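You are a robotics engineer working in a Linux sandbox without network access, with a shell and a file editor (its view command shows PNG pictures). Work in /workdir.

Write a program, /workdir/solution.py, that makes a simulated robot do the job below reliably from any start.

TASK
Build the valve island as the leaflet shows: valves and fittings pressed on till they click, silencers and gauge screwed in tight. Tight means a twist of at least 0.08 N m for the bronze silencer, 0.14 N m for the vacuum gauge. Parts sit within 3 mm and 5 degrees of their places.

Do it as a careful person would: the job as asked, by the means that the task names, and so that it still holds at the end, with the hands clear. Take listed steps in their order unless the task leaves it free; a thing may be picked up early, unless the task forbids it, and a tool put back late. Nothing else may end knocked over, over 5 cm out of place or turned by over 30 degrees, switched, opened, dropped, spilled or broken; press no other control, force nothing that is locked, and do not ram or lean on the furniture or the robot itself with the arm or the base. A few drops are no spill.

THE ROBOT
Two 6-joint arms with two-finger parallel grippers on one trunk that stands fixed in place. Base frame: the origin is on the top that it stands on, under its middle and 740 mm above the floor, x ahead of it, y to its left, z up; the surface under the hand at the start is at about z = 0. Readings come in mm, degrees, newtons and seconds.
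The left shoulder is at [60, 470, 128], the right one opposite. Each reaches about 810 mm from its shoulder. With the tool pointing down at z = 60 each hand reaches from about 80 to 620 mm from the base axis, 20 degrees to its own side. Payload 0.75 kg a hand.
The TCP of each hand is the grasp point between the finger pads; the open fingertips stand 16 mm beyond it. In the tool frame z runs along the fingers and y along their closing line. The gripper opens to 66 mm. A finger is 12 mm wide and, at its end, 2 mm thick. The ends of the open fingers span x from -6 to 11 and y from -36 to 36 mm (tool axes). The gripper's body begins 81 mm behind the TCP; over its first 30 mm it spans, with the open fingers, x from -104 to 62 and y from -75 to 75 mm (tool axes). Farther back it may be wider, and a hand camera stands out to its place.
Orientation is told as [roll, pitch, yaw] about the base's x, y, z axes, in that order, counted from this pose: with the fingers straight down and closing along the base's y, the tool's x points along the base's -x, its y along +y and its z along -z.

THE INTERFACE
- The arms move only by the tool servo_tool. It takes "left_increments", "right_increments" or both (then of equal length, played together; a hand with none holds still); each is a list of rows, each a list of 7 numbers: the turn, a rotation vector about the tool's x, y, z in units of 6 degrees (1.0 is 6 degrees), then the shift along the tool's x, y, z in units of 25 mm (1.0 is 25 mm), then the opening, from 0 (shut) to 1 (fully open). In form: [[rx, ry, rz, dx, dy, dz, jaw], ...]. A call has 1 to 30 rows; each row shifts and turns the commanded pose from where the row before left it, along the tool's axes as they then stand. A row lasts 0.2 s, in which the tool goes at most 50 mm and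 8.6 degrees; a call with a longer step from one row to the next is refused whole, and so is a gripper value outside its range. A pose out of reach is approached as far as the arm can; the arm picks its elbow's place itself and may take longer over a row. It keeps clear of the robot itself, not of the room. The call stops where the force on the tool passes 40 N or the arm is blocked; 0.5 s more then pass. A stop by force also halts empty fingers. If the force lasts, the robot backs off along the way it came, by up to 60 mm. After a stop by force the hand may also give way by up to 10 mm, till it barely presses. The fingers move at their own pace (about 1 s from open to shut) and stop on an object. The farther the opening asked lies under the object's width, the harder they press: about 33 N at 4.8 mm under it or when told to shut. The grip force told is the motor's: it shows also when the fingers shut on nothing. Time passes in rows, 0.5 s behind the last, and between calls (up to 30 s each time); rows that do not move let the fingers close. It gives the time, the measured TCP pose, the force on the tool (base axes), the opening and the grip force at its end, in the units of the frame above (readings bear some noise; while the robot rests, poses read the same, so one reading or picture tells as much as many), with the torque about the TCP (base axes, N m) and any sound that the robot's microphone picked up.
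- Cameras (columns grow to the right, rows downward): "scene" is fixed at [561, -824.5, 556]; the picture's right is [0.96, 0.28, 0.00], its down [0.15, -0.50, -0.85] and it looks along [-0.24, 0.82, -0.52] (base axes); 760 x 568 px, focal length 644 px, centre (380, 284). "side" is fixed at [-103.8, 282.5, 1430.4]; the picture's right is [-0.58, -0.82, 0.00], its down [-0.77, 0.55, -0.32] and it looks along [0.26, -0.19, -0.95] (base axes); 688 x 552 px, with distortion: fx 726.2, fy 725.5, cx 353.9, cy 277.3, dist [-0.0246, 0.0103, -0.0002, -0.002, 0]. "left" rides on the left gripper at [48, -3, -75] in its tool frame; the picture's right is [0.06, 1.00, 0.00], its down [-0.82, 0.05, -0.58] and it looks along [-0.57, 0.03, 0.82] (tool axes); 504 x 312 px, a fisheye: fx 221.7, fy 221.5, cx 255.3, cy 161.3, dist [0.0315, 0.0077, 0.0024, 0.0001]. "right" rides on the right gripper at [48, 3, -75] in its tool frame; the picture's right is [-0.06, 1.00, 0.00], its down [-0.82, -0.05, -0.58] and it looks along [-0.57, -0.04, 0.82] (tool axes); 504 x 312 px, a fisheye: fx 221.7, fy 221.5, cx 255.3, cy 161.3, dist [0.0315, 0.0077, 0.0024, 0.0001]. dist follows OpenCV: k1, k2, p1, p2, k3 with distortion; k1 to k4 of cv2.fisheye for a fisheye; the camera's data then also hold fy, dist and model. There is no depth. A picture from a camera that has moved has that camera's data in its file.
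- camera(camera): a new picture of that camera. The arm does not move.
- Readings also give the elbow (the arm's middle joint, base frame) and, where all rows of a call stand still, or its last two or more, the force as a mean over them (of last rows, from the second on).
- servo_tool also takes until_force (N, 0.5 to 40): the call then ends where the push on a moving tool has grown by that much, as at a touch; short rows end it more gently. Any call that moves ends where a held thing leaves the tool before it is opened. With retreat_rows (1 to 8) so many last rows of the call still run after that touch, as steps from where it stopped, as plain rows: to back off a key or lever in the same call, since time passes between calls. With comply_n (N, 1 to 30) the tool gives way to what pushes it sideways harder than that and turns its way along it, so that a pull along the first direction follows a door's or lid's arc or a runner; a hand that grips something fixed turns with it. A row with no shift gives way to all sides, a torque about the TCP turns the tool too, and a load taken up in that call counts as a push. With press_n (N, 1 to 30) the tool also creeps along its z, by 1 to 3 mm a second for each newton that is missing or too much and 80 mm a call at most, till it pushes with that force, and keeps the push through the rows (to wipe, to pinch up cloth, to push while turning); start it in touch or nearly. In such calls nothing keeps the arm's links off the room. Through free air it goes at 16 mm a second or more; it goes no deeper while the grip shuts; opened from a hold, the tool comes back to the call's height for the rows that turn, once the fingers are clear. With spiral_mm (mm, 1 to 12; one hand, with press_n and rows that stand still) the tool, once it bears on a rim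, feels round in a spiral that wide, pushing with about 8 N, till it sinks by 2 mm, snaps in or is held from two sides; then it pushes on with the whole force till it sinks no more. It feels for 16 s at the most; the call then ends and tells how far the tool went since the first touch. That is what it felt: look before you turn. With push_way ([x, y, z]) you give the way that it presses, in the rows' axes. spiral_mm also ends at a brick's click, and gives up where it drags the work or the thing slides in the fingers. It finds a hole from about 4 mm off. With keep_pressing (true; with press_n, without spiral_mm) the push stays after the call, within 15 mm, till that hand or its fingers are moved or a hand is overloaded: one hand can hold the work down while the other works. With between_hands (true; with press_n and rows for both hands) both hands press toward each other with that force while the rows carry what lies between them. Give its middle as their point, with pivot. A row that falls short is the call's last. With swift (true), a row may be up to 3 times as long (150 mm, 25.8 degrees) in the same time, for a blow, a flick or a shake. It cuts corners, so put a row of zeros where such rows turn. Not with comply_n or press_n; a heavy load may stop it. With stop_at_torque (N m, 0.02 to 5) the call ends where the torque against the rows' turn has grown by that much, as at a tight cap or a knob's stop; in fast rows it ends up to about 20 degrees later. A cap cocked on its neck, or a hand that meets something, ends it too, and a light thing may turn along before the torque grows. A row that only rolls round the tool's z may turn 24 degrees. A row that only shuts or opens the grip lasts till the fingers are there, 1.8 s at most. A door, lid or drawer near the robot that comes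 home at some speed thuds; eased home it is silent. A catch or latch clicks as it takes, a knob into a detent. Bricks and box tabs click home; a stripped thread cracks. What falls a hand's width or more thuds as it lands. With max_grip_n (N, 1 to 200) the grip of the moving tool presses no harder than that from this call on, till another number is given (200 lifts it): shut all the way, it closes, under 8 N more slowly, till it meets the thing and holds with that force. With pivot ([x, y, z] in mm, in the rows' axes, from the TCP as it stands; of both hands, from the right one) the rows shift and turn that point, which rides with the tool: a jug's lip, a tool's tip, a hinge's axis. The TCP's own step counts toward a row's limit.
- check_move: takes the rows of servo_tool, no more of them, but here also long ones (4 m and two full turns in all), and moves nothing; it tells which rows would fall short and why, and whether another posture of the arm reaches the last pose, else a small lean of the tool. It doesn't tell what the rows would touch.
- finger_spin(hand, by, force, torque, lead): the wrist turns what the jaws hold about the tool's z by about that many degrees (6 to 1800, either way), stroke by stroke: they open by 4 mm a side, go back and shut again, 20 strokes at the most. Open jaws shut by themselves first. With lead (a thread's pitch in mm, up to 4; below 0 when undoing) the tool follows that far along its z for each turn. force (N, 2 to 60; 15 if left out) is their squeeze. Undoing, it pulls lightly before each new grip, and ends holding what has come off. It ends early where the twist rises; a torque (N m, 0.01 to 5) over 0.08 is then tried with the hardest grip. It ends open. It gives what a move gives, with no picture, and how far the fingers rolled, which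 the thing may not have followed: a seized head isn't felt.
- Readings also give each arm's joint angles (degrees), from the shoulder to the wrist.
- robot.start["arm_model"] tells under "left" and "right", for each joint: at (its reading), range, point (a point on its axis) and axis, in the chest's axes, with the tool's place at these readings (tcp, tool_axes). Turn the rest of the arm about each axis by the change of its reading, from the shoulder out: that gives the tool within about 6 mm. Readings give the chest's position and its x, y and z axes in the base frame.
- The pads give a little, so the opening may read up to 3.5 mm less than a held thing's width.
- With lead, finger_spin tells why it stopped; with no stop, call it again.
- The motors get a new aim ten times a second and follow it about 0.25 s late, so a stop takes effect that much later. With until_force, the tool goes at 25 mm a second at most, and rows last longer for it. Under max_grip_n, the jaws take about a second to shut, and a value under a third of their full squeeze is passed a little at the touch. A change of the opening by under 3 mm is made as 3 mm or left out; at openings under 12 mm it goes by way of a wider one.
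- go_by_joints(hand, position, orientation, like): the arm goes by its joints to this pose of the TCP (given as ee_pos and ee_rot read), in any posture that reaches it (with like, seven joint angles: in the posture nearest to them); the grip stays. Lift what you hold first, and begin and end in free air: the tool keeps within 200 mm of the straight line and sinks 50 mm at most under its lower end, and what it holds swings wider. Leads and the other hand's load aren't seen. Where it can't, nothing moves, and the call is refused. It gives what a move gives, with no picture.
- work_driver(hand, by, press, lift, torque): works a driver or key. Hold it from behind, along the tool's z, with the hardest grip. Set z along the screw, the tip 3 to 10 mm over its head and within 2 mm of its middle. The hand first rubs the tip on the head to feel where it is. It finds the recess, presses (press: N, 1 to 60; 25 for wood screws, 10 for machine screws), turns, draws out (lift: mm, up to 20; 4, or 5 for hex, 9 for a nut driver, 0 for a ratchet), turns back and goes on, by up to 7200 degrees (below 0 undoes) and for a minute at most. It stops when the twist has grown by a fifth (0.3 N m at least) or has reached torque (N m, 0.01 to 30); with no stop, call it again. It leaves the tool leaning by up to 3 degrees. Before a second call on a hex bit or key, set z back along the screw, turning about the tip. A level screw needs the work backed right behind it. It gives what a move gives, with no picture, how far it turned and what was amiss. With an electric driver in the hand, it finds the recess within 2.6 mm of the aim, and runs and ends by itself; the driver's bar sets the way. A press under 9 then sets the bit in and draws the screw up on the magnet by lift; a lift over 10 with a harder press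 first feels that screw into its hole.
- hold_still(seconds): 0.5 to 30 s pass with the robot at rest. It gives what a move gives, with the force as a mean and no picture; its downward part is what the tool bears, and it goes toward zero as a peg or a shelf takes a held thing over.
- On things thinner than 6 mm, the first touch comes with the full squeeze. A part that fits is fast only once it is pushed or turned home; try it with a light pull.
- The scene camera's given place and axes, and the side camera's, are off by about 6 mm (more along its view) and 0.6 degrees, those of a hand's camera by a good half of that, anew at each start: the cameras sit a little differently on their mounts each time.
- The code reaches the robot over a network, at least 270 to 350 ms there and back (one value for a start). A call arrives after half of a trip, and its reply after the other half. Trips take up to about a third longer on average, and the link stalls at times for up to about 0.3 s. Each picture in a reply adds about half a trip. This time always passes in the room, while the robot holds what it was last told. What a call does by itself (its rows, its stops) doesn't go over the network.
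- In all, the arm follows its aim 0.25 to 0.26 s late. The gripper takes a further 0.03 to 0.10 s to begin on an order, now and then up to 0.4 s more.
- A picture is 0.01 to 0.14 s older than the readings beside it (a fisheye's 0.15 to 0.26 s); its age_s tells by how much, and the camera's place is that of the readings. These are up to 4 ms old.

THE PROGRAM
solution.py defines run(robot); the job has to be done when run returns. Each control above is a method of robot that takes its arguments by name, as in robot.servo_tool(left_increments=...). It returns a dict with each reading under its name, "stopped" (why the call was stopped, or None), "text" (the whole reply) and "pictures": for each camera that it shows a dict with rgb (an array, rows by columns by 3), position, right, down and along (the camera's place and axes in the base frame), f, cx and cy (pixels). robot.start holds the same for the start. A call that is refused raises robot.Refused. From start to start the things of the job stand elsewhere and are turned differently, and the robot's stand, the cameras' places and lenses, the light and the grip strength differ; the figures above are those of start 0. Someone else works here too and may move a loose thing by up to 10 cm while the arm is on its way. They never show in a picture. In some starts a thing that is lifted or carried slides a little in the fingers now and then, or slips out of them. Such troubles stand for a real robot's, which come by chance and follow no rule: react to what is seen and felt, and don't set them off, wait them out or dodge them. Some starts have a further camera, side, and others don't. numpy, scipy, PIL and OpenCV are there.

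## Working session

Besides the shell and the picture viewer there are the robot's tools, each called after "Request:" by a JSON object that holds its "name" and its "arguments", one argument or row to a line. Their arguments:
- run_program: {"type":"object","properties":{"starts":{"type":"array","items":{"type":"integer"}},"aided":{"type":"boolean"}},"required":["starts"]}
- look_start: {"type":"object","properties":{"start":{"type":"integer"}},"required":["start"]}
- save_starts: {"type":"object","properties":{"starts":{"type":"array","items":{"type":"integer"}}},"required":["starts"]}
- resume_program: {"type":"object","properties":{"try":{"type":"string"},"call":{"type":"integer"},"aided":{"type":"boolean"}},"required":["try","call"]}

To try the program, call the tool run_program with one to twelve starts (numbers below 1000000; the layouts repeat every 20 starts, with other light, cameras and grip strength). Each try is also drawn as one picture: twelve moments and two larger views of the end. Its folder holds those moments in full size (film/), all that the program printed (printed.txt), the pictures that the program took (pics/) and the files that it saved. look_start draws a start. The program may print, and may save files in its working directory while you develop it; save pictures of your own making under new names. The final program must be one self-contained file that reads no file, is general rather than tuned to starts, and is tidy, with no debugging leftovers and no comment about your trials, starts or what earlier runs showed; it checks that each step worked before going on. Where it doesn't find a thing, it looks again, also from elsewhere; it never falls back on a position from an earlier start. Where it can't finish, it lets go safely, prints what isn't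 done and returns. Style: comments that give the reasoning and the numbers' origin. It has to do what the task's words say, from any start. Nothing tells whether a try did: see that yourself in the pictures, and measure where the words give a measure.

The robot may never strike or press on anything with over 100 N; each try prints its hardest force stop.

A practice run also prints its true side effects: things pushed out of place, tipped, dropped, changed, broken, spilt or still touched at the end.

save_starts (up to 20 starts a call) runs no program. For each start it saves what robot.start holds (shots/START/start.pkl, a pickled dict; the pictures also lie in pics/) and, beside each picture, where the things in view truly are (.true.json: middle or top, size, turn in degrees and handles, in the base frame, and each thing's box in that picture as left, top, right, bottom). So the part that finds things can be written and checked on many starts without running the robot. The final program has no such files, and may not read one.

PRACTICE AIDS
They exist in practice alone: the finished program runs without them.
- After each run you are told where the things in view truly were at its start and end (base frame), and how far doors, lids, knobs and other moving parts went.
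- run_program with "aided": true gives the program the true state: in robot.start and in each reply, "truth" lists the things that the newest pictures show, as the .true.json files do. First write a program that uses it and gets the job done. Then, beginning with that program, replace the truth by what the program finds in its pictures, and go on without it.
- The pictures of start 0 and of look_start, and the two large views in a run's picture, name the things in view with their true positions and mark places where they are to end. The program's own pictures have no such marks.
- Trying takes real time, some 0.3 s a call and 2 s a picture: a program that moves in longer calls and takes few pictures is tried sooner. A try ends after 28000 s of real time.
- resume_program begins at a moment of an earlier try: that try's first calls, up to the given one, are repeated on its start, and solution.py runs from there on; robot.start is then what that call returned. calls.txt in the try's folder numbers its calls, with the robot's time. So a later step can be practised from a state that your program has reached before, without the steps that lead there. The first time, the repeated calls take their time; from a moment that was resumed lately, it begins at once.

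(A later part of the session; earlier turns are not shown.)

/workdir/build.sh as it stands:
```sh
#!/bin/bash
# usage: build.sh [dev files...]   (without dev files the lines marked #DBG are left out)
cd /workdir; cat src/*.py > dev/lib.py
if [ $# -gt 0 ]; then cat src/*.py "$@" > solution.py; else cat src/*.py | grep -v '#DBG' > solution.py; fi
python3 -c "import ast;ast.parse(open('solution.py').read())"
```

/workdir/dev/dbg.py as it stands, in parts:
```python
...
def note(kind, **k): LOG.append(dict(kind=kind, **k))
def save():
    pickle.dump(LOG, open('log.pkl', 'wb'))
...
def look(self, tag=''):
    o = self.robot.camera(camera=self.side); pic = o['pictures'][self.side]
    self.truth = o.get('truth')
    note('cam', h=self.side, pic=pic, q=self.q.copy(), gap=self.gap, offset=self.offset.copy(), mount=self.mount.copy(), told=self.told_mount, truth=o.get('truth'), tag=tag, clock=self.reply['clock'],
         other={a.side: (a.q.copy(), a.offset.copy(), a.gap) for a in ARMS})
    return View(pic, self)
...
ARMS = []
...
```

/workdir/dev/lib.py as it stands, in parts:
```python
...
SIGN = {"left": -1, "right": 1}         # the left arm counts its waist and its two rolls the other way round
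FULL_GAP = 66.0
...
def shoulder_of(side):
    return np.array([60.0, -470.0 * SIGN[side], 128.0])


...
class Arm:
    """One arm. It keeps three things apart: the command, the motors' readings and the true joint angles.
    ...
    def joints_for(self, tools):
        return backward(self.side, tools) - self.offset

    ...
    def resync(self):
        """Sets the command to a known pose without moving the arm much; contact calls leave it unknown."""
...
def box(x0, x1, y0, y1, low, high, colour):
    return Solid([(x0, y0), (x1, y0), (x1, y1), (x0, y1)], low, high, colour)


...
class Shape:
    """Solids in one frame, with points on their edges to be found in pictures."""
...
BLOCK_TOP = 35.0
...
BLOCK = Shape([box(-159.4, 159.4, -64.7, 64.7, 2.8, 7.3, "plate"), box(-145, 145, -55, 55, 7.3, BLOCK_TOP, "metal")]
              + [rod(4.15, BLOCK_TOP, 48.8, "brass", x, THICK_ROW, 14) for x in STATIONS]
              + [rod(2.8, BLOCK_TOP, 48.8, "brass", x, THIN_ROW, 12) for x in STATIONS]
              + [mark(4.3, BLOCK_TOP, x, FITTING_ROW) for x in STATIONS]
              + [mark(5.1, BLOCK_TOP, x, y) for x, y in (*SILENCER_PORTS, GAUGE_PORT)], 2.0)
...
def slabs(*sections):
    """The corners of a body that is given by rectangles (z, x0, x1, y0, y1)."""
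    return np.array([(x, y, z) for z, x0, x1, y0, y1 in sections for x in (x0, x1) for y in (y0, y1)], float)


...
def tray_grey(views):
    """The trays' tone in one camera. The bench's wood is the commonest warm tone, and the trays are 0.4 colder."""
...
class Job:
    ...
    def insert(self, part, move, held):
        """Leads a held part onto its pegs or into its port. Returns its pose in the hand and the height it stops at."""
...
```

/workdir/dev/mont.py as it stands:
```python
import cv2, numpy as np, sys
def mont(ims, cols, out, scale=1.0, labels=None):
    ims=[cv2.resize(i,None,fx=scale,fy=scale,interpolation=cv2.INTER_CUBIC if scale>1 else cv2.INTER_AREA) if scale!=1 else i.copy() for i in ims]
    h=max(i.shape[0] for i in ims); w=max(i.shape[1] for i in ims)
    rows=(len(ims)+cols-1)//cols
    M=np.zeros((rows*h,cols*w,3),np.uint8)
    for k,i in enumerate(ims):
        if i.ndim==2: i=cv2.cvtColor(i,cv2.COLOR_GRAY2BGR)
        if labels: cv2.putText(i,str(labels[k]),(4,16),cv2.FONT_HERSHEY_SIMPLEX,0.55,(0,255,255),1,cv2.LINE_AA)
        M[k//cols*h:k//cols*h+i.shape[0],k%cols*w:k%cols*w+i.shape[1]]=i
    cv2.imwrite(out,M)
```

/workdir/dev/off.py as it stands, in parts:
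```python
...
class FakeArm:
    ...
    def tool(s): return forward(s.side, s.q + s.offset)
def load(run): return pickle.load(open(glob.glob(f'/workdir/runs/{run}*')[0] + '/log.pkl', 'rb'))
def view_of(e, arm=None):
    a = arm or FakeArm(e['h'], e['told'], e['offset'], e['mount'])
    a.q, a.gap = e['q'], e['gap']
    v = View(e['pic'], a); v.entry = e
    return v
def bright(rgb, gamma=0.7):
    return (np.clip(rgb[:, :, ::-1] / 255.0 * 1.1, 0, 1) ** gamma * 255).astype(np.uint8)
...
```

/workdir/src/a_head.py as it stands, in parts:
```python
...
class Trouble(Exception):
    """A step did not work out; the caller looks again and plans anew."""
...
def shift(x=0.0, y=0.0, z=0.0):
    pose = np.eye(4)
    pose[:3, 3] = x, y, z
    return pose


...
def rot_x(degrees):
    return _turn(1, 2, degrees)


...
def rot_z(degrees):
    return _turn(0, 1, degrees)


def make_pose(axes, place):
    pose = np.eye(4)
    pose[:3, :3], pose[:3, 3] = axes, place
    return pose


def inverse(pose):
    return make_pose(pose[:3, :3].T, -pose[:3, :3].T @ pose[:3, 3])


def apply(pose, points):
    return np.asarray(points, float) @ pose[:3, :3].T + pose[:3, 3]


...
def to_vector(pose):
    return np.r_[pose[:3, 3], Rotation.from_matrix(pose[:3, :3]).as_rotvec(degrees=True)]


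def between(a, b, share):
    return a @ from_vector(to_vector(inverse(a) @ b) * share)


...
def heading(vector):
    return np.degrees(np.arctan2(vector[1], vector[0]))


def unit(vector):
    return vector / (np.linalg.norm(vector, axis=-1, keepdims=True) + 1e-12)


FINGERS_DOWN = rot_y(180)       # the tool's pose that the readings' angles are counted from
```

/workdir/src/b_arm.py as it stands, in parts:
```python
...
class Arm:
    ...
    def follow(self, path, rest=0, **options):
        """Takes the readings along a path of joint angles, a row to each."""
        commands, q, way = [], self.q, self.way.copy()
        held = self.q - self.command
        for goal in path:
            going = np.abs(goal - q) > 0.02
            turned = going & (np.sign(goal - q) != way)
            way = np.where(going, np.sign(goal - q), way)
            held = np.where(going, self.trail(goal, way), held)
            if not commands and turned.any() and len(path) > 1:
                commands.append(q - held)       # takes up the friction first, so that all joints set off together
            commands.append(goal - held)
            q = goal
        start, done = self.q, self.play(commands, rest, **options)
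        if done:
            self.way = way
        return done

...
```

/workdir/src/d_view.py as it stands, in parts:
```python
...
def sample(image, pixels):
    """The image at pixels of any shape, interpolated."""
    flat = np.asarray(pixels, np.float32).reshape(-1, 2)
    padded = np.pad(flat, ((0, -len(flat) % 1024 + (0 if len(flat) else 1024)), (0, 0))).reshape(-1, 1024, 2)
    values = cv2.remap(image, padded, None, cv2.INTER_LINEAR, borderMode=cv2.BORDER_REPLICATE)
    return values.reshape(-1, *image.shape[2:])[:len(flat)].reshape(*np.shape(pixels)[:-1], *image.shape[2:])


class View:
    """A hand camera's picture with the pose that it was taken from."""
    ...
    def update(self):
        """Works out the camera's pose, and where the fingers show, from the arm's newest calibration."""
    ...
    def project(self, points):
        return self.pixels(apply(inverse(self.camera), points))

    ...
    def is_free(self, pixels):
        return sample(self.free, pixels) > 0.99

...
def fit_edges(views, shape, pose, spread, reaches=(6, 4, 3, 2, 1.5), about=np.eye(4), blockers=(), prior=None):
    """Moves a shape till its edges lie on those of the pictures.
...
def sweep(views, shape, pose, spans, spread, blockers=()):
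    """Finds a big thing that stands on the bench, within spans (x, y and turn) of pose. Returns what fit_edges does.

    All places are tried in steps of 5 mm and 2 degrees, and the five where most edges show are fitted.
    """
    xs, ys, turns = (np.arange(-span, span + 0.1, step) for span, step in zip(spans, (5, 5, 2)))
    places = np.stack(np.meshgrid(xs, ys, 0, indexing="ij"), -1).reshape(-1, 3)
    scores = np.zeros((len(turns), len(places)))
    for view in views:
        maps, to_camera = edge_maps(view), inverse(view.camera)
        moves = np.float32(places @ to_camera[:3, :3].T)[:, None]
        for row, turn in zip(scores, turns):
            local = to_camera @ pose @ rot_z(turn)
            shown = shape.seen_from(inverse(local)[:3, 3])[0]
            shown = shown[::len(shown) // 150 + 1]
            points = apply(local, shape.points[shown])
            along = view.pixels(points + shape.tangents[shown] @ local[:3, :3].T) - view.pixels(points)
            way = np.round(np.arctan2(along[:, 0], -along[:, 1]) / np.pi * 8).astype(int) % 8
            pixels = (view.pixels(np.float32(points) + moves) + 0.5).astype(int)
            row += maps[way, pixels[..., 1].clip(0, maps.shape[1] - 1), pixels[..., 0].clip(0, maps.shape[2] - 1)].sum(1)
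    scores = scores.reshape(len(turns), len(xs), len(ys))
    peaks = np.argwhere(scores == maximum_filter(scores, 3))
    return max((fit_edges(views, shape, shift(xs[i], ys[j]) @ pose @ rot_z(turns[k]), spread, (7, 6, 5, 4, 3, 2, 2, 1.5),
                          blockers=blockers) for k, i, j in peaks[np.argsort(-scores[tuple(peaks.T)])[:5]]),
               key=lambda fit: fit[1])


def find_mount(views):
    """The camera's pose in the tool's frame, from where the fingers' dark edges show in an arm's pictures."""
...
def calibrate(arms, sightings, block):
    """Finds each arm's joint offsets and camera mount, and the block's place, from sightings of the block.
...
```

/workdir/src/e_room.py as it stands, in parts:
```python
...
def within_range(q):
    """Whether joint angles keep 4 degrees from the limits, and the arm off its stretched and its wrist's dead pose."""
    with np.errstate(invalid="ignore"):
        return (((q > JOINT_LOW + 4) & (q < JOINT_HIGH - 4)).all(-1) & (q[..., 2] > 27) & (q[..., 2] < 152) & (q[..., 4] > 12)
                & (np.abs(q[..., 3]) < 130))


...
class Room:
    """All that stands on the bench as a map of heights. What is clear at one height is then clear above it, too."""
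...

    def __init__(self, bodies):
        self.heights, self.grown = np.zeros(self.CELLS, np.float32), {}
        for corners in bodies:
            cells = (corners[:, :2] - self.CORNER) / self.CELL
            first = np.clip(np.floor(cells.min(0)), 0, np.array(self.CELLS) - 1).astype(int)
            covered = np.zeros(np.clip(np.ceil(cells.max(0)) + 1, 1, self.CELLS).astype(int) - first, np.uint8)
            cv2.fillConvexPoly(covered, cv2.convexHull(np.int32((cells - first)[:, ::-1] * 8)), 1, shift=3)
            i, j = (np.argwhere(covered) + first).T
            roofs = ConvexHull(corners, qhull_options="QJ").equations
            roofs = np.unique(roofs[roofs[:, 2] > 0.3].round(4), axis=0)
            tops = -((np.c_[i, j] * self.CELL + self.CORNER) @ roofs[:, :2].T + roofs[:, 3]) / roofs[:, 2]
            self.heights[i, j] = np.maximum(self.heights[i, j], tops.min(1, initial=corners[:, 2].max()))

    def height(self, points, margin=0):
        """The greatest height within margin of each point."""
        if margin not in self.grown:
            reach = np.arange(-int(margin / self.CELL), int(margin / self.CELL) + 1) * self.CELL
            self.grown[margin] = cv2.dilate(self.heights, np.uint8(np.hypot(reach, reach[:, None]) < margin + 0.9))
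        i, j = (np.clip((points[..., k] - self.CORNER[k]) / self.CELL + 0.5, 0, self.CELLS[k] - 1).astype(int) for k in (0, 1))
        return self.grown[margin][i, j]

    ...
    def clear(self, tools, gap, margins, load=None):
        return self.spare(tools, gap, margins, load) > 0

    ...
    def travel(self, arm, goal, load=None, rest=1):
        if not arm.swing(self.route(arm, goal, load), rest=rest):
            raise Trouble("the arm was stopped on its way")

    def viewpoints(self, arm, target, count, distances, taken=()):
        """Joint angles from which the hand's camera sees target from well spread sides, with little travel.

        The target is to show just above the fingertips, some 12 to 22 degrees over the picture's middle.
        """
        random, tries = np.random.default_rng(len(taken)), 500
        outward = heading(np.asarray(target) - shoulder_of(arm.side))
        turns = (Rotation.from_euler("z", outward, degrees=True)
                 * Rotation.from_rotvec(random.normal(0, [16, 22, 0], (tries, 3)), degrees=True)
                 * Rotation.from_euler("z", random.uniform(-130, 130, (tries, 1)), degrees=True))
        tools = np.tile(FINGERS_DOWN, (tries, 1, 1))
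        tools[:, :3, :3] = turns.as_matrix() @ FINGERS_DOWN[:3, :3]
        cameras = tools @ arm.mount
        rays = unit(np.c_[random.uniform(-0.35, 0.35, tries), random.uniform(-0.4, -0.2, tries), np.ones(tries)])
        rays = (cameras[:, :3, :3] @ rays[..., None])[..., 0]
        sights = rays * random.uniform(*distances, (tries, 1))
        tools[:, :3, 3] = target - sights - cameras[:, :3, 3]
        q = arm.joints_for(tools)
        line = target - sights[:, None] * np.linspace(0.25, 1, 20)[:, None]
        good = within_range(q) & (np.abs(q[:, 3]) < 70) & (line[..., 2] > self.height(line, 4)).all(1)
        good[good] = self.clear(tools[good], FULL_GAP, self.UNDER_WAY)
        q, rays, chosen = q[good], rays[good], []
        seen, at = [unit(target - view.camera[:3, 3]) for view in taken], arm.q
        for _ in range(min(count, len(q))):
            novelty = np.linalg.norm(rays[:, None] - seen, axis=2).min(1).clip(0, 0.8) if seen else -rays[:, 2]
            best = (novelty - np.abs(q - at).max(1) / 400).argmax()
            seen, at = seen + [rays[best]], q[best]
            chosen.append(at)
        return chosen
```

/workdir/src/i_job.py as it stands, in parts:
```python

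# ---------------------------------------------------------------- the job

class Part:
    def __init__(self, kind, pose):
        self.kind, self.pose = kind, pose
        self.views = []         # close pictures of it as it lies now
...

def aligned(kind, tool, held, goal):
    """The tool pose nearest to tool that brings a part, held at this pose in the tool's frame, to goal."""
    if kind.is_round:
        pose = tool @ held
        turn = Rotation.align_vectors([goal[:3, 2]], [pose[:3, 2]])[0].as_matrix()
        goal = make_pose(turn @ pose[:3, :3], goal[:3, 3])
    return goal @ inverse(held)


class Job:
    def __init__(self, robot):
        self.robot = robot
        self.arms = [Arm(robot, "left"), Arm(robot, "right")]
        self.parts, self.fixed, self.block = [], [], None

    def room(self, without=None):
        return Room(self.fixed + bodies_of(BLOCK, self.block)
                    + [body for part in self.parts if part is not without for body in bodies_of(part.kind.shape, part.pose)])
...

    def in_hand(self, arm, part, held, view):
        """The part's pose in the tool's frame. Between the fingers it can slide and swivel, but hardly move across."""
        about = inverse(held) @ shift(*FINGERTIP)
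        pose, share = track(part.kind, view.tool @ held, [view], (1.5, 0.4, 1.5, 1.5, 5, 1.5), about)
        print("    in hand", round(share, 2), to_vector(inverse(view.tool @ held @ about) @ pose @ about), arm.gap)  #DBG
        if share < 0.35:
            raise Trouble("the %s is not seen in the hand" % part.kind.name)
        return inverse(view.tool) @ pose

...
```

```bash
cd /workdir && python3 - <<'EOF'
s=open('src/e_room.py').read()
s=s.replace('''    def __init__(self, bodies):
        self.heights, self.grown = np.zeros(self.CELLS, np.float32), {}
''','''    def __init__(self, ground, bodies):
        """ground is a height or a map of heights; bodies are the corners of convex things that stand on it."""
        self.heights, self.grown = np.full(self.CELLS, ground, np.float32), {}
''')
a=s.index('    def viewpoints')
s=s[:a]+'''    def viewpoints(self, arm, targets, count, distances, taken=()):
        """Joint angles from which the hand's camera sees each of the targets from count well spread sides.

        Pictures already taken count too. A target shows best just above the fingertips, some 12 to 22 degrees over
        the picture's middle.
        """
        random, tries = np.random.default_rng(int(arm.reply["clock"])), 600 + 10 * len(targets)
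        aims = targets[random.integers(len(targets), size=tries)]
        turns = (Rotation.from_euler("z", heading((aims - shoulder_of(arm.side)).T)[:, None], degrees=True)
                 * Rotation.from_rotvec(random.normal(0, [16, 22, 0], (tries, 3)), degrees=True)
                 * Rotation.from_euler("z", random.uniform(-130, 130, (tries, 1)), degrees=True))
        tools = np.tile(FINGERS_DOWN, (tries, 1, 1))
        tools[:, :3, :3] = turns.as_matrix() @ FINGERS_DOWN[:3, :3]
        cameras = tools @ arm.mount
        rays = unit(np.c_[random.uniform(-0.35, 0.35, tries), random.uniform(-0.4, -0.2, tries), np.ones(tries)])
        tools[:, :3, 3] = (aims - (cameras[:, :3, :3] @ rays[..., None])[..., 0] * random.uniform(*distances, (tries, 1))
                           - cameras[:, :3, 3])
        q = arm.joints_for(tools)
        good = within_range(q) & (np.abs(q[:, 3]) < 70)
        good[good] = self.clear(tools[good], FULL_GAP, self.UNDER_WAY)
        q, cameras = q[good], np.array([view.camera for view in taken] + list(tools[good] @ arm.mount)).reshape(-1, 4, 4)

        sights = targets - cameras[:, None, :3, 3]
        local = unit(sights @ cameras[:, :3, :3])
        lines = targets[:, None] - sights[:, :, None] * np.linspace(0.2, 1, 12)[:, None]
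        tops = self.height(lines, 4)
        shown = ((local[..., 1] < -0.08) & (local[..., 1] > -0.55) & (local[..., 2] > 0.68) & (sights[..., 2] < 0)
                 & (np.linalg.norm(sights, axis=2) < 1.3 * distances[1])
                 & ((lines[..., 2] > tops) | (tops <= self.height(targets, 4)[:, None] + 1)).all(2))
        sights, novelty, seen = unit(sights), np.full(shown.shape, 0.8), np.zeros(len(targets))
        chosen, at = [], arm.q
        for step in range(len(cameras) * bool(len(q))):
            best = step
            if step >= len(taken):
                gain = (novelty * shown * (seen < count))[len(taken):].sum(1)
                if gain.max() < 0.1 + 0.008 * len(targets):
                    break
                best = (gain / gain.max() - np.abs(q - at).max(1) / 320).argmax()
                at = q[best]
                chosen.append(at)
                best += len(taken)
            seen += shown[best] * (novelty[best] > 0.1)
            novelty = np.where(shown[best], np.minimum(novelty, np.linalg.norm(sights - sights[best], axis=2)), novelty)
        return chosen
'''
open('src/e_room.py','w').write(s)

s=open('src/i_job.py').read()
a=s.index('class Job:'); b=s.index('    def in_hand')
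head=s[:a]; rest=s[b:]
open('src/j_job.py','w').write('''

# ---------------------------------------------------------------- the job

'''+head[head.index('def aligned'):]+'class Job(Lookout):\n'+rest)
EOF
rm src/i_job.py
cat > src/i_look.py <<'EOF'


# ---------------------------------------------------------------- looking round

class Part:
    def __init__(self, kind, pose):
        self.kind, self.pose = kind, pose
        self.views = []         # close pictures of it as it lies now
        self.seat = None        # the number of the seat that it is on

    @property
    def middle(self):
        return apply(self.pose, self.kind.middle)


def bodies_of(shape, pose):
    return [apply(pose, solid.corners) for solid in shape.solids if not solid.flat]


def grid(xs, ys, step, z=0.0):
    return np.stack(np.meshgrid(np.arange(xs[0], xs[1] + 1, step), np.arange(ys[0], ys[1] + 1, step), z, indexing="ij"),
                    -1).reshape(-1, 3)


# The arms' feet and the post between them.
ROBOT = [slabs((0, -200, 100, -70, 70), (900, -200, 100, -70, 70))] + [
    slabs((0, -200, ahead, y - half, y + half), (top, -200, ahead, y - half, y + half))
    for y in (-470, 470) for ahead, half, top in ((170, 110, 25), (140, 80, 170))]


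class Lookout:
    """Keeps track of what stands where, and takes the cameras round to find out."""

    def __init__(self, robot):
        self.robot = robot
        self.arms = [Arm(robot, "left"), Arm(robot, "right")]
        self.parts, self.block = [], None
        self.ground = Room(130, ROBOT).heights       # till the bench has been seen, all of it counts as crowded

    def room(self, without=None):
        return Room(self.ground, ([] if self.block is None else bodies_of(BLOCK, self.block))
                    + [body for part in self.parts if part is not without for body in bodies_of(part.kind.shape, part.pose)])

    def take_turn(self, arm, room):
        """Parks the other arm ahead of its own shoulder, where it is out of this one's way."""
        for other in self.arms:
            park = other.joints_for(shift(250, -SIGN[other.side] * 520, 230) @ FINGERS_DOWN)
            if other is not arm and np.abs(other.q - park).max() > 10:
                room.travel(other, park)

    def look_at(self, targets, count, distances=(105, 140), arm=None, taken=(), jaws=(1.0,)):
        """New pictures, so that with those taken each of the targets is seen from count sides."""
        room, targets = self.room(), np.reshape(targets, (-1, 3))
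        for arm in [arm] if arm else sorted(self.arms, key=lambda a: np.linalg.norm(targets.mean(0) - shoulder_of(a.side))):
            views = []
            for number, q in enumerate(room.viewpoints(arm, targets, count, distances, taken)):
                self.take_turn(arm, room)
                arm.jaw = jaws[number % len(jaws)]
                room.travel(arm, q)
                views.append(arm.look())
            if views:
                break
        return views

    def find_block(self):
        """Finds the block and calibrates both arms on it, first from far and then from near."""
        sightings = []

        def sight(views, spans):
            for view in views:
                view.update()
                guess = shift(390, 0) @ rot_z(-90) if self.block is None else self.block
                pose, share, covariance = sweep([view], BLOCK, guess, spans, (15, 15, 15, 6, 6, 6))
                print("  sight", view.arm.side, round(share, 2), to_vector(inverse(guess) @ pose))  #DBG
                if share > 0.5:
                    sightings.append((view, inverse(view.camera) @ pose, covariance))
                    self.block = pose if self.block is None else self.block
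            if sightings:
                self.block, misses = calibrate(self.arms, sightings, self.block)
                print("  calibrated", to_vector(self.block), misses)  #DBG

        anywhere = (150, 250, 30)
        sight([View(self.robot.start["pictures"][arm.side], arm) for arm in self.arms], anywhere)
        for arm in self.arms:
            arm.resync()
        for arm in self.arms:
            if self.block is None:
                sight(self.look_at(grid((330, 430), (-150, 150), 100), 2, (300, 350), arm), anywhere)
        if self.block is None:
            raise Trouble("the manifold block is not to be seen")
        middle = self.block[:3, 3] + [0, 0, BLOCK_TOP]
        # The leaflet leans back from just behind the block. Beside the block lie only parts, 62 mm high at the most.
        self.ground = Room(130, ROBOT).heights
        x, y = middle[:2]
        near = (np.abs(Room.places() - middle)[..., :2] < [150, 330]).all(-1)
        self.ground = Room(np.where(near, 65, self.ground),
                           [slabs((0, x + 85, 840, y - 260, y + 260), (260, x + 250, 840, y - 260, y + 260)),
                            slabs((0, 680, 840, -990, 990), (900, 680, 840, -990, 990))]).heights
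        for arm in self.arms:
            views = []
            for count, distances, spans in ((2, (240, 300), (40, 40, 8)), (10, (140, 220), (15, 15, 4))):
                # Where the fingers show at two openings tells where the camera sits.
                new = self.look_at(middle, count, distances, arm, views, (1.0, 0.6))
                views += new
                arm.finger_mount = find_mount(views)
                sight(new, spans)
EOF
python3 - <<'EOF'
s=open('/workdir/src/e_room.py').read()
s=s.replace('''    def height(self, points''','''    @classmethod
    def places(cls, z=0.0):
        """The middles of all cells."""
        return np.dstack([np.indices(cls.CELLS).transpose(1, 2, 0) * cls.CELL + cls.CORNER, np.full(cls.CELLS, z)])

    def height(self, points''')
open('/workdir/src/e_room.py','w').write(s)
s=open('/workdir/dev/dbg.py').read()
s=s.replace("note('cam', h=self.side, pic=pic,","note('cam', h=self.side, pic={k: v for k, v in pic.items() if k != 'rgb'},")
s+='''_init = Lookout.__init__
def init(self, robot):
    pics = robot.start.setdefault('pictures', {})
    for h in ('left', 'right'):
        if h not in pics: pics[h] = robot.camera(camera=h)['pictures'][h]; note('skip')
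    _init(self, robot); ARMS[:] = self.arms
    note('start', start={k: v for k, v in robot.start.items() if k != 'pictures'}, pics={h: {k: v for k, v in p.items() if k != 'rgb'} for h, p in pics.items()})
Lookout.__init__ = init
def run(robot):
    try: run2(robot)
    except Exception:
        import traceback; print(traceback.format_exc())
    finally: save(); print('cpu', time.process_time()); print(' ' * 3000)
'''
open('/workdir/dev/dbg.py','w').write(s)
s=open('/workdir/dev/off.py').read()
s=s.replace("def load(run): return pickle.load(open(glob.glob(f'/workdir/runs/{run}*')[0] + '/log.pkl', 'rb'))",
'''def folder(run): return (glob.glob(f'/workdir/runs/{run}') + glob.glob(f'/workdir/runs/{run}*'))[0]
def load(run):
    d = folder(run); L = pickle.load(open(d + '/log.pkl', 'rb'))
    files = sorted((f for f in glob.glob(d + '/pics/*.png') if not f.split('/')[-1].startswith('000_')), key=lambda f: int(f.split('/')[-1].split('_')[0]))
    cams = [e for e in L if e['kind'] in ('cam', 'skip')]
    for e, f in zip(cams, files[len(files) - len(cams):]): e['file'] = f
    return L''')
s=s.replace("    v = View(e['pic'], a); v.entry = e","    pic = e['pic'] if 'rgb' in e['pic'] else dict(e['pic'], rgb=cv2.imread(e['file'])[:, :, ::-1].copy())\n    v = View(pic, a); v.entry = e")
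open('/workdir/dev/off.py','w').write(s)
EOF
cat > dev/e8.py <<'EOF'
def run2(robot):
    job = Job(robot); job.find_block(); y = job.block[1, 3]
    note('cal', block=job.block, arms={a.side: (a.offset, a.mount, a.finger_mount) for a in job.arms})
    print('clock', job.arms[1].reply['clock'], time.process_time())
    for arm in job.arms[::-1]:
        s = -SIGN[arm.side]
        t = grid((170, 650), sorted((y + s * 130, y + s * 560)), 40, 15.0)
        t = t[job.room().height(t) < 131]
        t0 = time.process_time(); v = job.look_at(t, 3, (190, 250), arm)
        print(arm.side, len(t), len(v), arm.reply['clock'], time.process_time() - t0)
EOF
./build.sh dev/dbg.py dev/e8.py
```

```text
(no output)
```

Request:
{"name": "run_program", "arguments": {
  "starts": [0,15],
  "aided": true
}}

```text
start 0: the program ran to its end; ended at 272 s after 137 calls; force stops 0; side effects: none; picture: runs/013_start0/film.png
truly, at the start (base frame, mm): manifold block middle [401.0, 42.0, 25.0], turned -88.0 degrees; valve seal middle [430.0, 433.0, 18.0], turned -90.0 degrees; valve seal middle [430.0, 377.0, 18.0], turned -90.0 degrees; valve seal middle [430.0, 321.0, 18.0], turned -90.0 degrees; valve seal middle [430.0, 265.0, 18.0], turned -90.0 degrees; solenoid valve middle [386.0, -184.0, 19.0], turned 108.0 degrees; push-in fitting middle [524.0, 449.0, 8.0], turned -91.0 degrees; solenoid valve middle [509.0, -233.0, 18.0], turned 0.0 degrees; push-in fitting middle [483.0, 252.0, 16.0], turned 174.0 degrees; solenoid valve middle [255.0, -334.0, 19.0], turned 99.0 degrees; push-in fitting middle [486.0, 345.0, 16.0], turned -112.0 degrees; solenoid valve middle [216.0, -250.0, 15.0], turned 180.0 degrees; push-in fitting middle [258.0, 304.0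, 16.0], turned -142.0 degrees; bronze silencer middle [240.0, -172.0, 18.0], turned 76.0 degrees; bronze silencer middle [304.0, -169.0, 18.0], turned 170.0 degrees; vacuum gauge middle [532.0, -374.0, 21.0], turned 90.0 degrees
truly, at the end (base frame, mm): manifold block middle [401.0, 42.0, 25.0], turned -88.0 degrees; valve seal middle [430.0, 433.0, 18.0], turned -90.0 degrees; valve seal middle [430.0, 377.0, 18.0], turned -90.0 degrees; valve seal middle [430.0, 321.0, 18.0], turned -90.0 degrees; valve seal middle [430.0, 265.0, 18.0], turned -90.0 degrees; solenoid valve middle [386.0, -184.0, 19.0], turned 108.0 degrees; push-in fitting middle [524.0, 449.0, 8.0], turned -91.0 degrees; solenoid valve middle [509.0, -233.0, 18.0], turned 0.0 degrees; push-in fitting middle [483.0, 252.0, 16.0], turned 174.0 degrees; solenoid valve middle [255.0, -334.0, 19.0], turned 99.0 degrees; push-in fitting middle [486.0, 345.0, 16.0], turned -112.0 degrees; solenoid valve middle [216.0, -250.0, 15.0], turned 180.0 degrees; push-in fitting middle [258.0, 304.0, 16.0], turned -142.0 degrees; bronze silencer middle [240.0, -172.0, 18.0], turned 76.0 degrees; bronze silencer middle [304.0, -169.0, 18.0], turned 170.0 degrees; vacuum gauge middle [532.0, -374.0, 21.0], turned 90.0 degrees

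start 15: the program ran to its end; ended at 246 s after 129 calls; force stops 0; side effects: none; picture: runs/013_start15/film.png
truly, at the start (base frame, mm): manifold block middle [412.0, -75.0, 25.0], turned -88.0 degrees; valve seal middle [430.0, 333.0, 18.0], turned -90.0 degrees; valve seal middle [430.0, 277.0, 18.0], turned -90.0 degrees; valve seal middle [430.0, 221.0, 18.0], turned -90.0 degrees; valve seal middle [430.0, 165.0, 18.0], turned -90.0 degrees; solenoid valve middle [466.0, -326.0, 19.0], turned -39.0 degrees; push-in fitting middle [351.0, 381.0, 10.0], turned 72.0 degrees; solenoid valve middle [239.0, -469.0, 19.0], turned 180.0 degrees; push-in fitting middle [376.0, 332.0, 16.0], turned -55.0 degrees; solenoid valve middle [287.0, -296.0, 19.0], turned -53.0 degrees; push-in fitting middle [244.0, 241.0, 16.0], turned 93.0 degrees; solenoid valve middle [495.0, -390.0, 19.0], turned 28.0 degrees; push-in fitting middle [539.0, 252.0, 8.0], turned -131.0 degrees; bronze silencer middle [263.0, -352.0, 18.0], turned -14.0 degrees; bronze silencer middle [355.0, -292.0, 18.0], turned -27.0 degrees; vacuum gauge middle [372.0, -479.0, 29.0], turned 106.0 degrees
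truly, at the end (base frame, mm): manifold block middle [412.0, -75.0, 25.0], turned -88.0 degrees; valve seal middle [430.0, 333.0, 18.0], turned -90.0 degrees; valve seal middle [430.0, 277.0, 18.0], turned -90.0 degrees; valve seal middle [430.0, 221.0, 18.0], turned -90.0 degrees; valve seal middle [430.0, 165.0, 18.0], turned -90.0 degrees; solenoid valve middle [466.0, -326.0, 19.0], turned -39.0 degrees; push-in fitting middle [351.0, 381.0, 10.0], turned 72.0 degrees; solenoid valve middle [239.0, -469.0, 19.0], turned 180.0 degrees; push-in fitting middle [376.0, 332.0, 16.0], turned -55.0 degrees; solenoid valve middle [287.0, -296.0, 19.0], turned -53.0 degrees; push-in fitting middle [244.0, 241.0, 16.0], turned 93.0 degrees; solenoid valve middle [495.0, -390.0, 19.0], turned 28.0 degrees; push-in fitting middle [539.0, 252.0, 8.0], turned -131.0 degrees; bronze silencer middle [263.0, -352.0, 18.0], turned -14.0 degrees; bronze silencer middle [355.0, -292.0, 18.0], turned -27.0 degrees; vacuum gauge middle [372.0, -479.0, 29.0], turned 106.0 degrees
```

```bash
cd /workdir; ls runs; for d in runs/013*; do cat $d/printed.txt | cut -c1-220 | grep -v '^ *$'; done
```

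```text
002_start0
003_start0
003_start4
004_start0
004_start4
005_start0
006_start0
007_start0
007_start12
007_start4
007_start9
008_start0
009_start0
010_start0
011_start0
012_start0
013_start0
013_start15
  sight left 0.81 [-49.82  -7.49  -3.21  -1.58   0.69  -0.06]
  sight right 0.79 [16.24 14.29  2.55 -0.34  0.52  0.16]
  calibrated [393.58  37.32   0.     0.     0.   -89.5 ] [0.17 0.16]
  sight left 0.9 [-1.76  1.35  0.7  -0.58 -0.09 -0.08]
  sight left 0.79 [-3.42  6.1  -0.74  0.76  0.89  0.2 ]
  calibrated [397.24  34.51   0.     0.     0.   -88.85] [0.43 0.13 0.49 1.  ]
  sight left 0.81 [ 0.88  0.44 -0.34 -0.86 -0.12 -0.1 ]
  sight left 0.79 [ 1.49  1.42  0.97 -0.17 -0.01 -0.09]
  sight left 0.9 [ 1.1   0.6   0.17 -0.5   0.16 -0.24]
  sight left 0.84 [ 0.5   1.33 -0.17  0.17 -0.14  0.17]
  sight left 0.79 [ 1.5   1.97  0.87 -0.02 -0.05 -0.09]
  sight left 0.83 [ 1.04  1.22  0.27  0.06 -0.32  0.13]
  sight left 0.86 [ 1.3   1.2   0.54 -0.38  0.28 -0.29]
  sight left 0.87 [ 0.34  1.25  0.57 -0.26  0.3  -0.  ]
  sight left 0.79 [-0.3   0.22 -0.79  0.13  0.19  0.01]
  calibrated [397.87  34.2    0.     0.     0.   -89.09] [0.86 0.13 0.45 1.73 1.4  1.05 1.3  0.52 0.64 1.34 1.47 0.82 0.9 ]
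  sight right 0.8 [-10.95 -12.27  -1.68  -2.32  -0.61   1.92]
  sight right 0.84 [-2.44  1.81  2.79  0.58  0.21 -0.84]
  calibrated [405.74  40.3    0.     0.     0.   -87.99] [0.86 2.91 0.42 1.7  1.43 1.06 1.35 0.54 0.65 1.31 1.48 0.83 0.96 0.71 0.87]
  sight right 0.87 [-0.08 -0.64 -0.66 -0.67  0.08  0.  ]
  sight right 0.83 [ 0.49  0.65 -1.26  0.22  0.01  0.04]
  sight right 0.82 [ 0.14 -0.91 -0.27 -0.34  0.25  0.18]
  sight right 0.85 [ 0.34 -0.18 -0.92  0.   -0.01  0.19]
  sight right 0.76 [ 0.39 -0.92 -0.64 -0.57 -0.15  0.18]
  sight right 0.81 [ 0.05 -0.25 -1.36 -0.15  0.11  0.01]
  sight right 0.71 [-0.59 -0.13 -0.34 -0.48 -0.07  0.12]
  sight right 0.8 [ 0.11  0.3  -0.75  0.06  0.    0.09]
  sight right 0.76 [-0.19  0.44 -0.61  0.41 -0.06  0.14]
  calibrated [406.29  40.63   0.     0.     0.   -87.85] [0.89 3.22 0.4  1.69 1.46 1.08 1.4  0.57 0.67 1.29 1.48 0.85 1.03 0.44 0.8  1.25 1.04 0.9  0.66 1.04 0.83 0.83 0.57 1.21]
clock 103.2 15.219268595
right 134 23 190.5 1.0477696849999987
left 131 21 271.6 0.9928207339999986
cpu 17.295837091
  sight left 0.31 [-110.15  149.32   -4.6    -3.83   -1.38   25.7 ]
  sight right 0.78 [72.99 30.24  1.17  3.17 -0.79  5.69]
  calibrated [395.89 -69.04   0.     0.     0.   -84.05] [0.06]
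  sight left 0.85 [14.74 24.01 -4.51  1.61 -0.94  0.87]
  sight left 0.35 [15.62 19.31 -8.28 -3.82 -3.23 -3.21]
  calibrated [404.16 -76.56   0.     0.     0.   -84.68] [0.09 0.04]
  sight left 0.9 [ 5.02 -4.51  1.07  0.57 -1.98 -0.81]
  sight left 0.89 [ 5.73 -3.91  1.56 -0.98 -0.66 -0.21]
  sight left 0.82 [ 7.78 -6.31  1.2   0.04 -2.34 -1.06]
  sight left 0.83 [ 3.09 -2.38  0.68  0.03 -0.53 -0.06]
  sight left 0.89 [ 3.92  2.4  -0.67 -0.2   0.76  0.07]
  sight left 0.92 [ 6.6  -1.46  1.19 -0.47 -0.03 -0.02]
  sight left 0.93 [ 5.28 -0.85  1.78 -0.26 -1.02 -0.11]
  sight left 0.85 [ 2.   -2.82  1.43 -0.61 -0.67 -0.46]
  calibrated [404.58 -77.2    0.     0.     0.   -87.57] [0.07 0.62 1.59 0.53 1.17 0.71 1.17 0.82 0.71 1.17]
  sight right 0.77 [-7.11  6.39  5.25  0.55  1.49 -0.41]
  sight right 0.8 [-2.39  3.71 -0.47  0.21 -0.08  0.04]
  calibrated [408.46 -74.53   0.     0.     0.   -87.27] [1.11 0.73 1.56 0.55 1.14 0.73 1.18 0.86 0.7  1.26 1.18 1.73]
  sight right 0.8 [ 0.3   1.41  0.26  0.01 -0.67 -0.14]
  sight right 0.87 [ 0.54  1.31  0.67 -0.01 -0.81 -0.18]
  sight right 0.86 [ 0.09  0.82 -0.64 -0.46 -0.92 -0.18]
  sight right 0.69 [ 0.27  0.95  0.32 -0.26 -0.58 -0.12]
  sight right 0.82 [-0.25  1.24 -0.37  0.59 -0.6  -0.13]
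  sight right 0.79 [-0.02  0.98  0.58  0.04 -0.33 -0.11]
  sight right 0.82 [-0.43  1.31  0.25  0.62 -0.32 -0.23]
  sight right 0.84 [ 0.33  1.16  0.06  0.09 -0.39 -0.02]
  calibrated [409.56 -73.19   0.     0.     0.   -87.48] [1.51 1.15 1.7  0.67 1.22 0.86 1.34 1.08 0.87 1.6  2.03 1.46 1.34 1.25 1.57 0.91 1.64 0.58 1.69 0.65]
clock 85.6 13.869414448
right 134 21 164.2 0.9604366519999985
left 131 21 245.1 0.9728529779999988
cpu 15.826375506
```

```bash
cd /workdir && cat >> dev/off.py <<'EOF'
def session(run):
    """Views of a start-up run with the final calibration."""
    L = load(run); cal = [e for e in L if e['kind'] == 'cal'][0]; arms = {}; V = []
    n = L.index(cal)
    for i, e in enumerate(L):
        if e['kind'] == 'cam':
            h = e['h']
            if h not in arms: arms[h] = FakeArm(h, e['told'], *cal['arms'][h][:2])
            v = view_of(e, arms[h]); v.stage = 'cal' if i < n else 'survey'; V.append(v)
    for h, a in arms.items(): a.grey = tray_grey([v for v in V if v.arm is a])
    truth = {}
    for v in V:
        for t in v.entry['truth'] or []:
            if not any(t['name'] == n and np.linalg.norm(np.subtract(t['centre'], c)) < 12 for n, c in truth): truth[t['name'], tuple(t['centre'])] = t
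    return V, cal['block'], arms, list(truth.values())
EOF
cat > tmp/b2.py <<'EOF'
import sys; sys.path.insert(0,'dev')
from off import *
V,block,arms,truth=session('013_start0')
C=[v for v in V if v.stage=='cal']
mont([bright(v.rgb) for v in C[:4]+C[11:15]]+[bright(cv2.imread(f'runs/013_start0/pics/000_{h}.png')[:,:,::-1]) for h in ('left','right')],4,'tmp/a.png')
print(len(C),{h:a.grey for h,a in arms.items()},len(truth))
EOF
python3 tmp/b2.py
```

```text
22 {'left': array([-0.04,  0.02,  4.84,  0.  ]), 'right': array([-0.11,  0.05,  4.83,  0.  ])} 16
```

View /workdir/tmp/a.png

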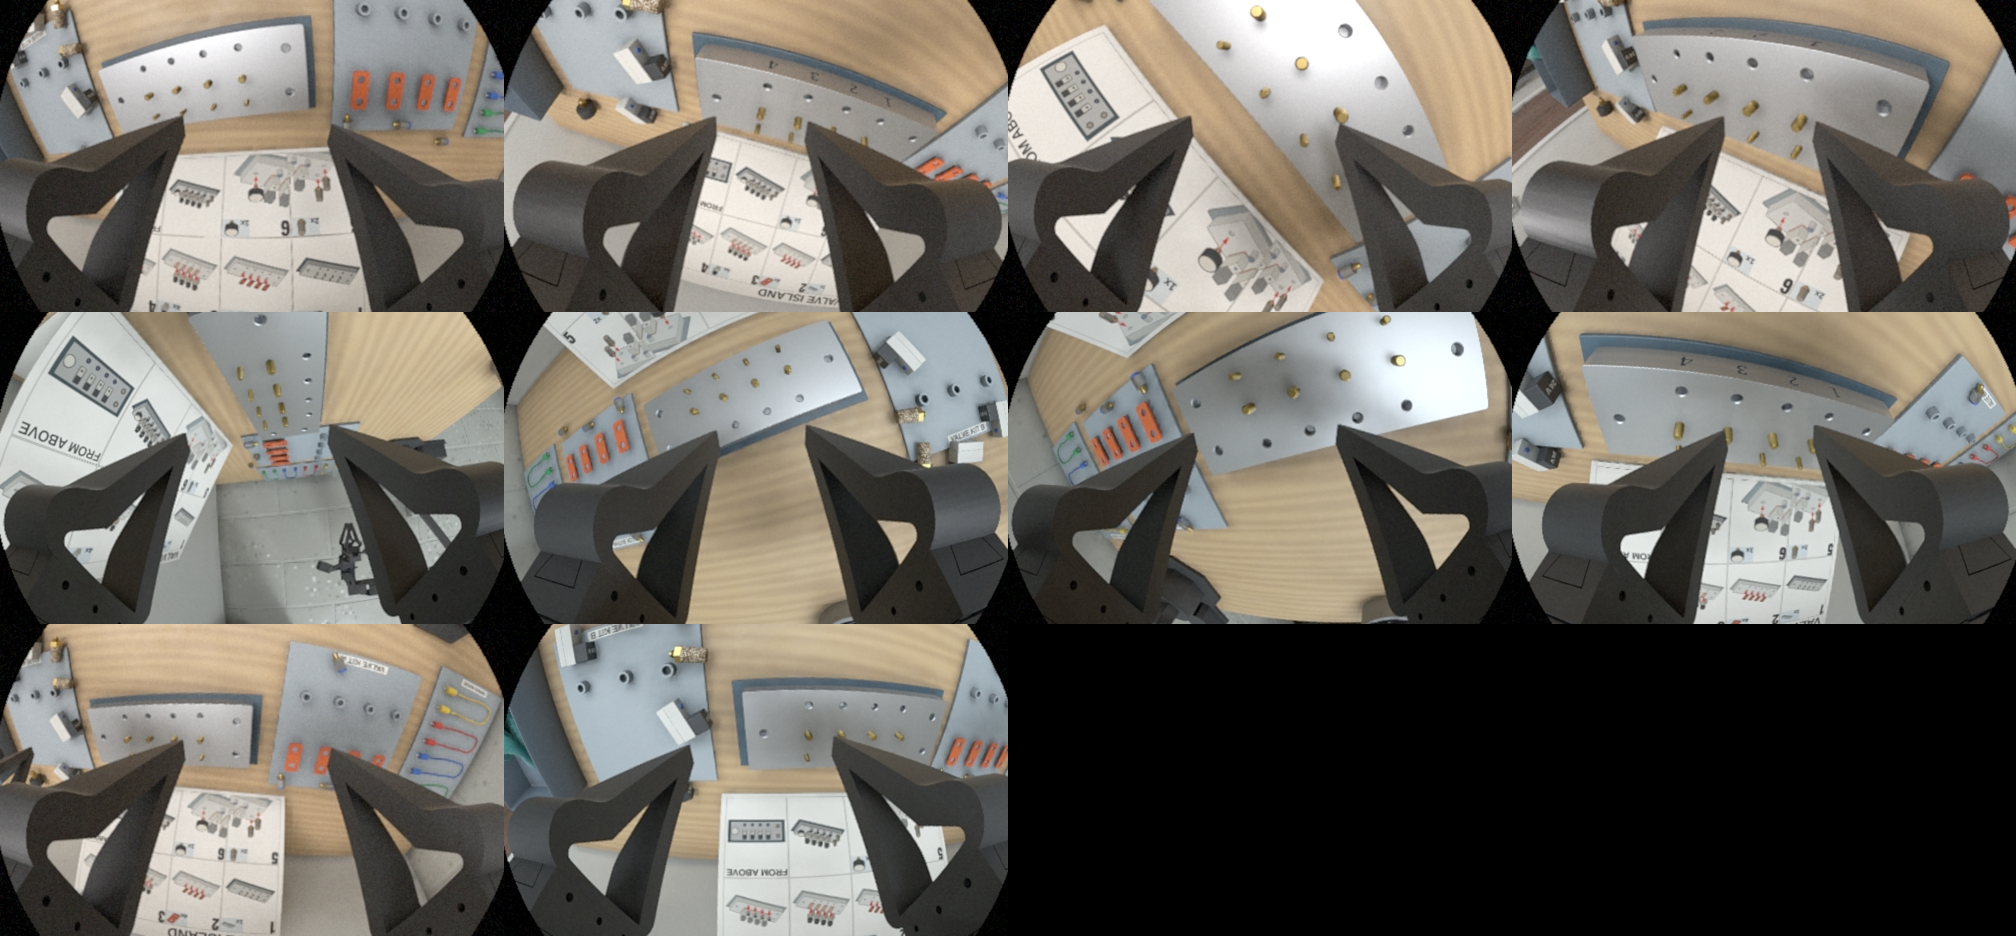

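```bash
cd /workdir && python3 - <<'EOF'
s=open('src/d_view.py').read()
s=s.replace("local = to_camera @ pose @ rot_z(turn)","local = to_camera @ turned(pose, turn)").replace("shift(xs[i], ys[j]) @ pose @ rot_z(turns[k])","shift(xs[i], ys[j]) @ turned(pose, turns[k])")
open('src/d_view.py','w').write(s)
s=open('src/a_head.py').read()
s=s.replace('''def between(''','''def turned(pose, degrees):
    """The pose turned on the spot, about the vertical."""
    return make_pose(rot_z(degrees)[:3, :3] @ pose[:3, :3], pose[:3, 3])


def between(''')
open('src/a_head.py','w').write(s)
s=open('src/b_arm.py').read()
s=s.replace("turned = going &","reversed_ = going &").replace("turned.any()","reversed_.any()")
s=s.replace("reversed_ = going & (np.sign(goal - q) != way)","turning_back = going & (np.sign(goal - q) != way)").replace("reversed_.any()","turning_back.any()")
open('src/b_arm.py','w').write(s)
EOF
./build.sh dev/dbg.py dev/e8.py
cat > tmp/b3.py <<'EOF'
import sys; sys.path.insert(0,'dev')
from off import *
ims=[]
for run in ('013_start0','013_start15'):
    V,block,arms,truth=session(run)
    y0=block[1,3]
    def leaf(w,h): return Shape([box(-w/2,w/2,0,h,-0.01,0,'white').__class__([(-w/2,0),(w/2,0),(w/2,h),(-w/2,h)],0.5,0.51,'white')],6)
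    t0=time.time()
    p,sh,_=sweep(V[:22:2],leaf(420,297),shift(525,y0,2)@rot_z(-90)@rot_x(57),(50,60,8),(10,10,10,5,5,5)); print(sh,to_vector(p),time.time()-t0)
    for it in range(2):
        for ax in (0,1):
            r=[]
            for d in np.arange(-12,13,2):
                dims=[w,h] if it or ax else [420,297]; dims[ax]+=d
                q,sh,_=fit_edges(V,leaf(*dims),p,(10,10,10,5,5,5),(6,4,3,2,1.5)); r.append((sh,dims,q))
            sh,(w,h),p=max(r,key=lambda x:x[0]); print(sh,w,h,p[:3,3],heading(p[:3,0]),np.degrees(np.arcsin(p[2,1])))
    U,W=np.meshgrid(np.arange(-240,240,0.6),np.arange(330,-20,-0.6)); P=apply(p,np.dstack([U,W,0*U]))
    acc=np.zeros(U.shape+(3,)); Wt=np.zeros(U.shape)+1e-60
    for v in V:
        d=P-v.camera[:3,3]; r=np.linalg.norm(d,axis=2); px=v.project(P); wt=(np.clip(-d@p[:3,2]/r,0,1)/r*100)**8*v.is_free(px)*(d@v.camera[:3,2]>0)
        acc+=wt[...,None]*sample(v.image,px); Wt+=wt
    ims.append(bright(acc/Wt[...,None],1.0))
mont(ims,2,'tmp/a.png')
EOF
python3 tmp/b3.py
```

```text
1.0 [534.45  57.41   4.77  46.44 -46.96 -81.32] 2.011430501937866
0.8843808770179749 424 297 [535.9   56.05   3.5 ] -90.22663522552246 59.917218875849564
0.9038972854614258 424 303 [535.9   56.03   3.5 ] -90.22531912685494 59.93197380430305
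0.9026020765304565 424 303 [535.9   56.03   3.5 ] -90.22350134056508 59.93282584561463
0.9026005864143372 424 303 [535.9   56.03   3.5 ] -90.22358522781637 59.932785389043445
0.6988286972045898 [522.41 -41.69   4.53  44.12 -41.05 -80.52] 1.3425137996673584
0.7505710124969482 420 297 [520.62 -42.67   5.93] -88.23415685807475 55.46162059281845
0.9396263360977173 420 301 [521.29 -42.6    5.14] -88.20384229963688 59.99911532586586
0.9376339316368103 420 301 [521.3  -42.6    5.13] -88.20369189228488 60.005424667114355
0.9371395707130432 420 301 [521.3  -42.6    5.13] -88.20356179658907 60.00680412661982
```

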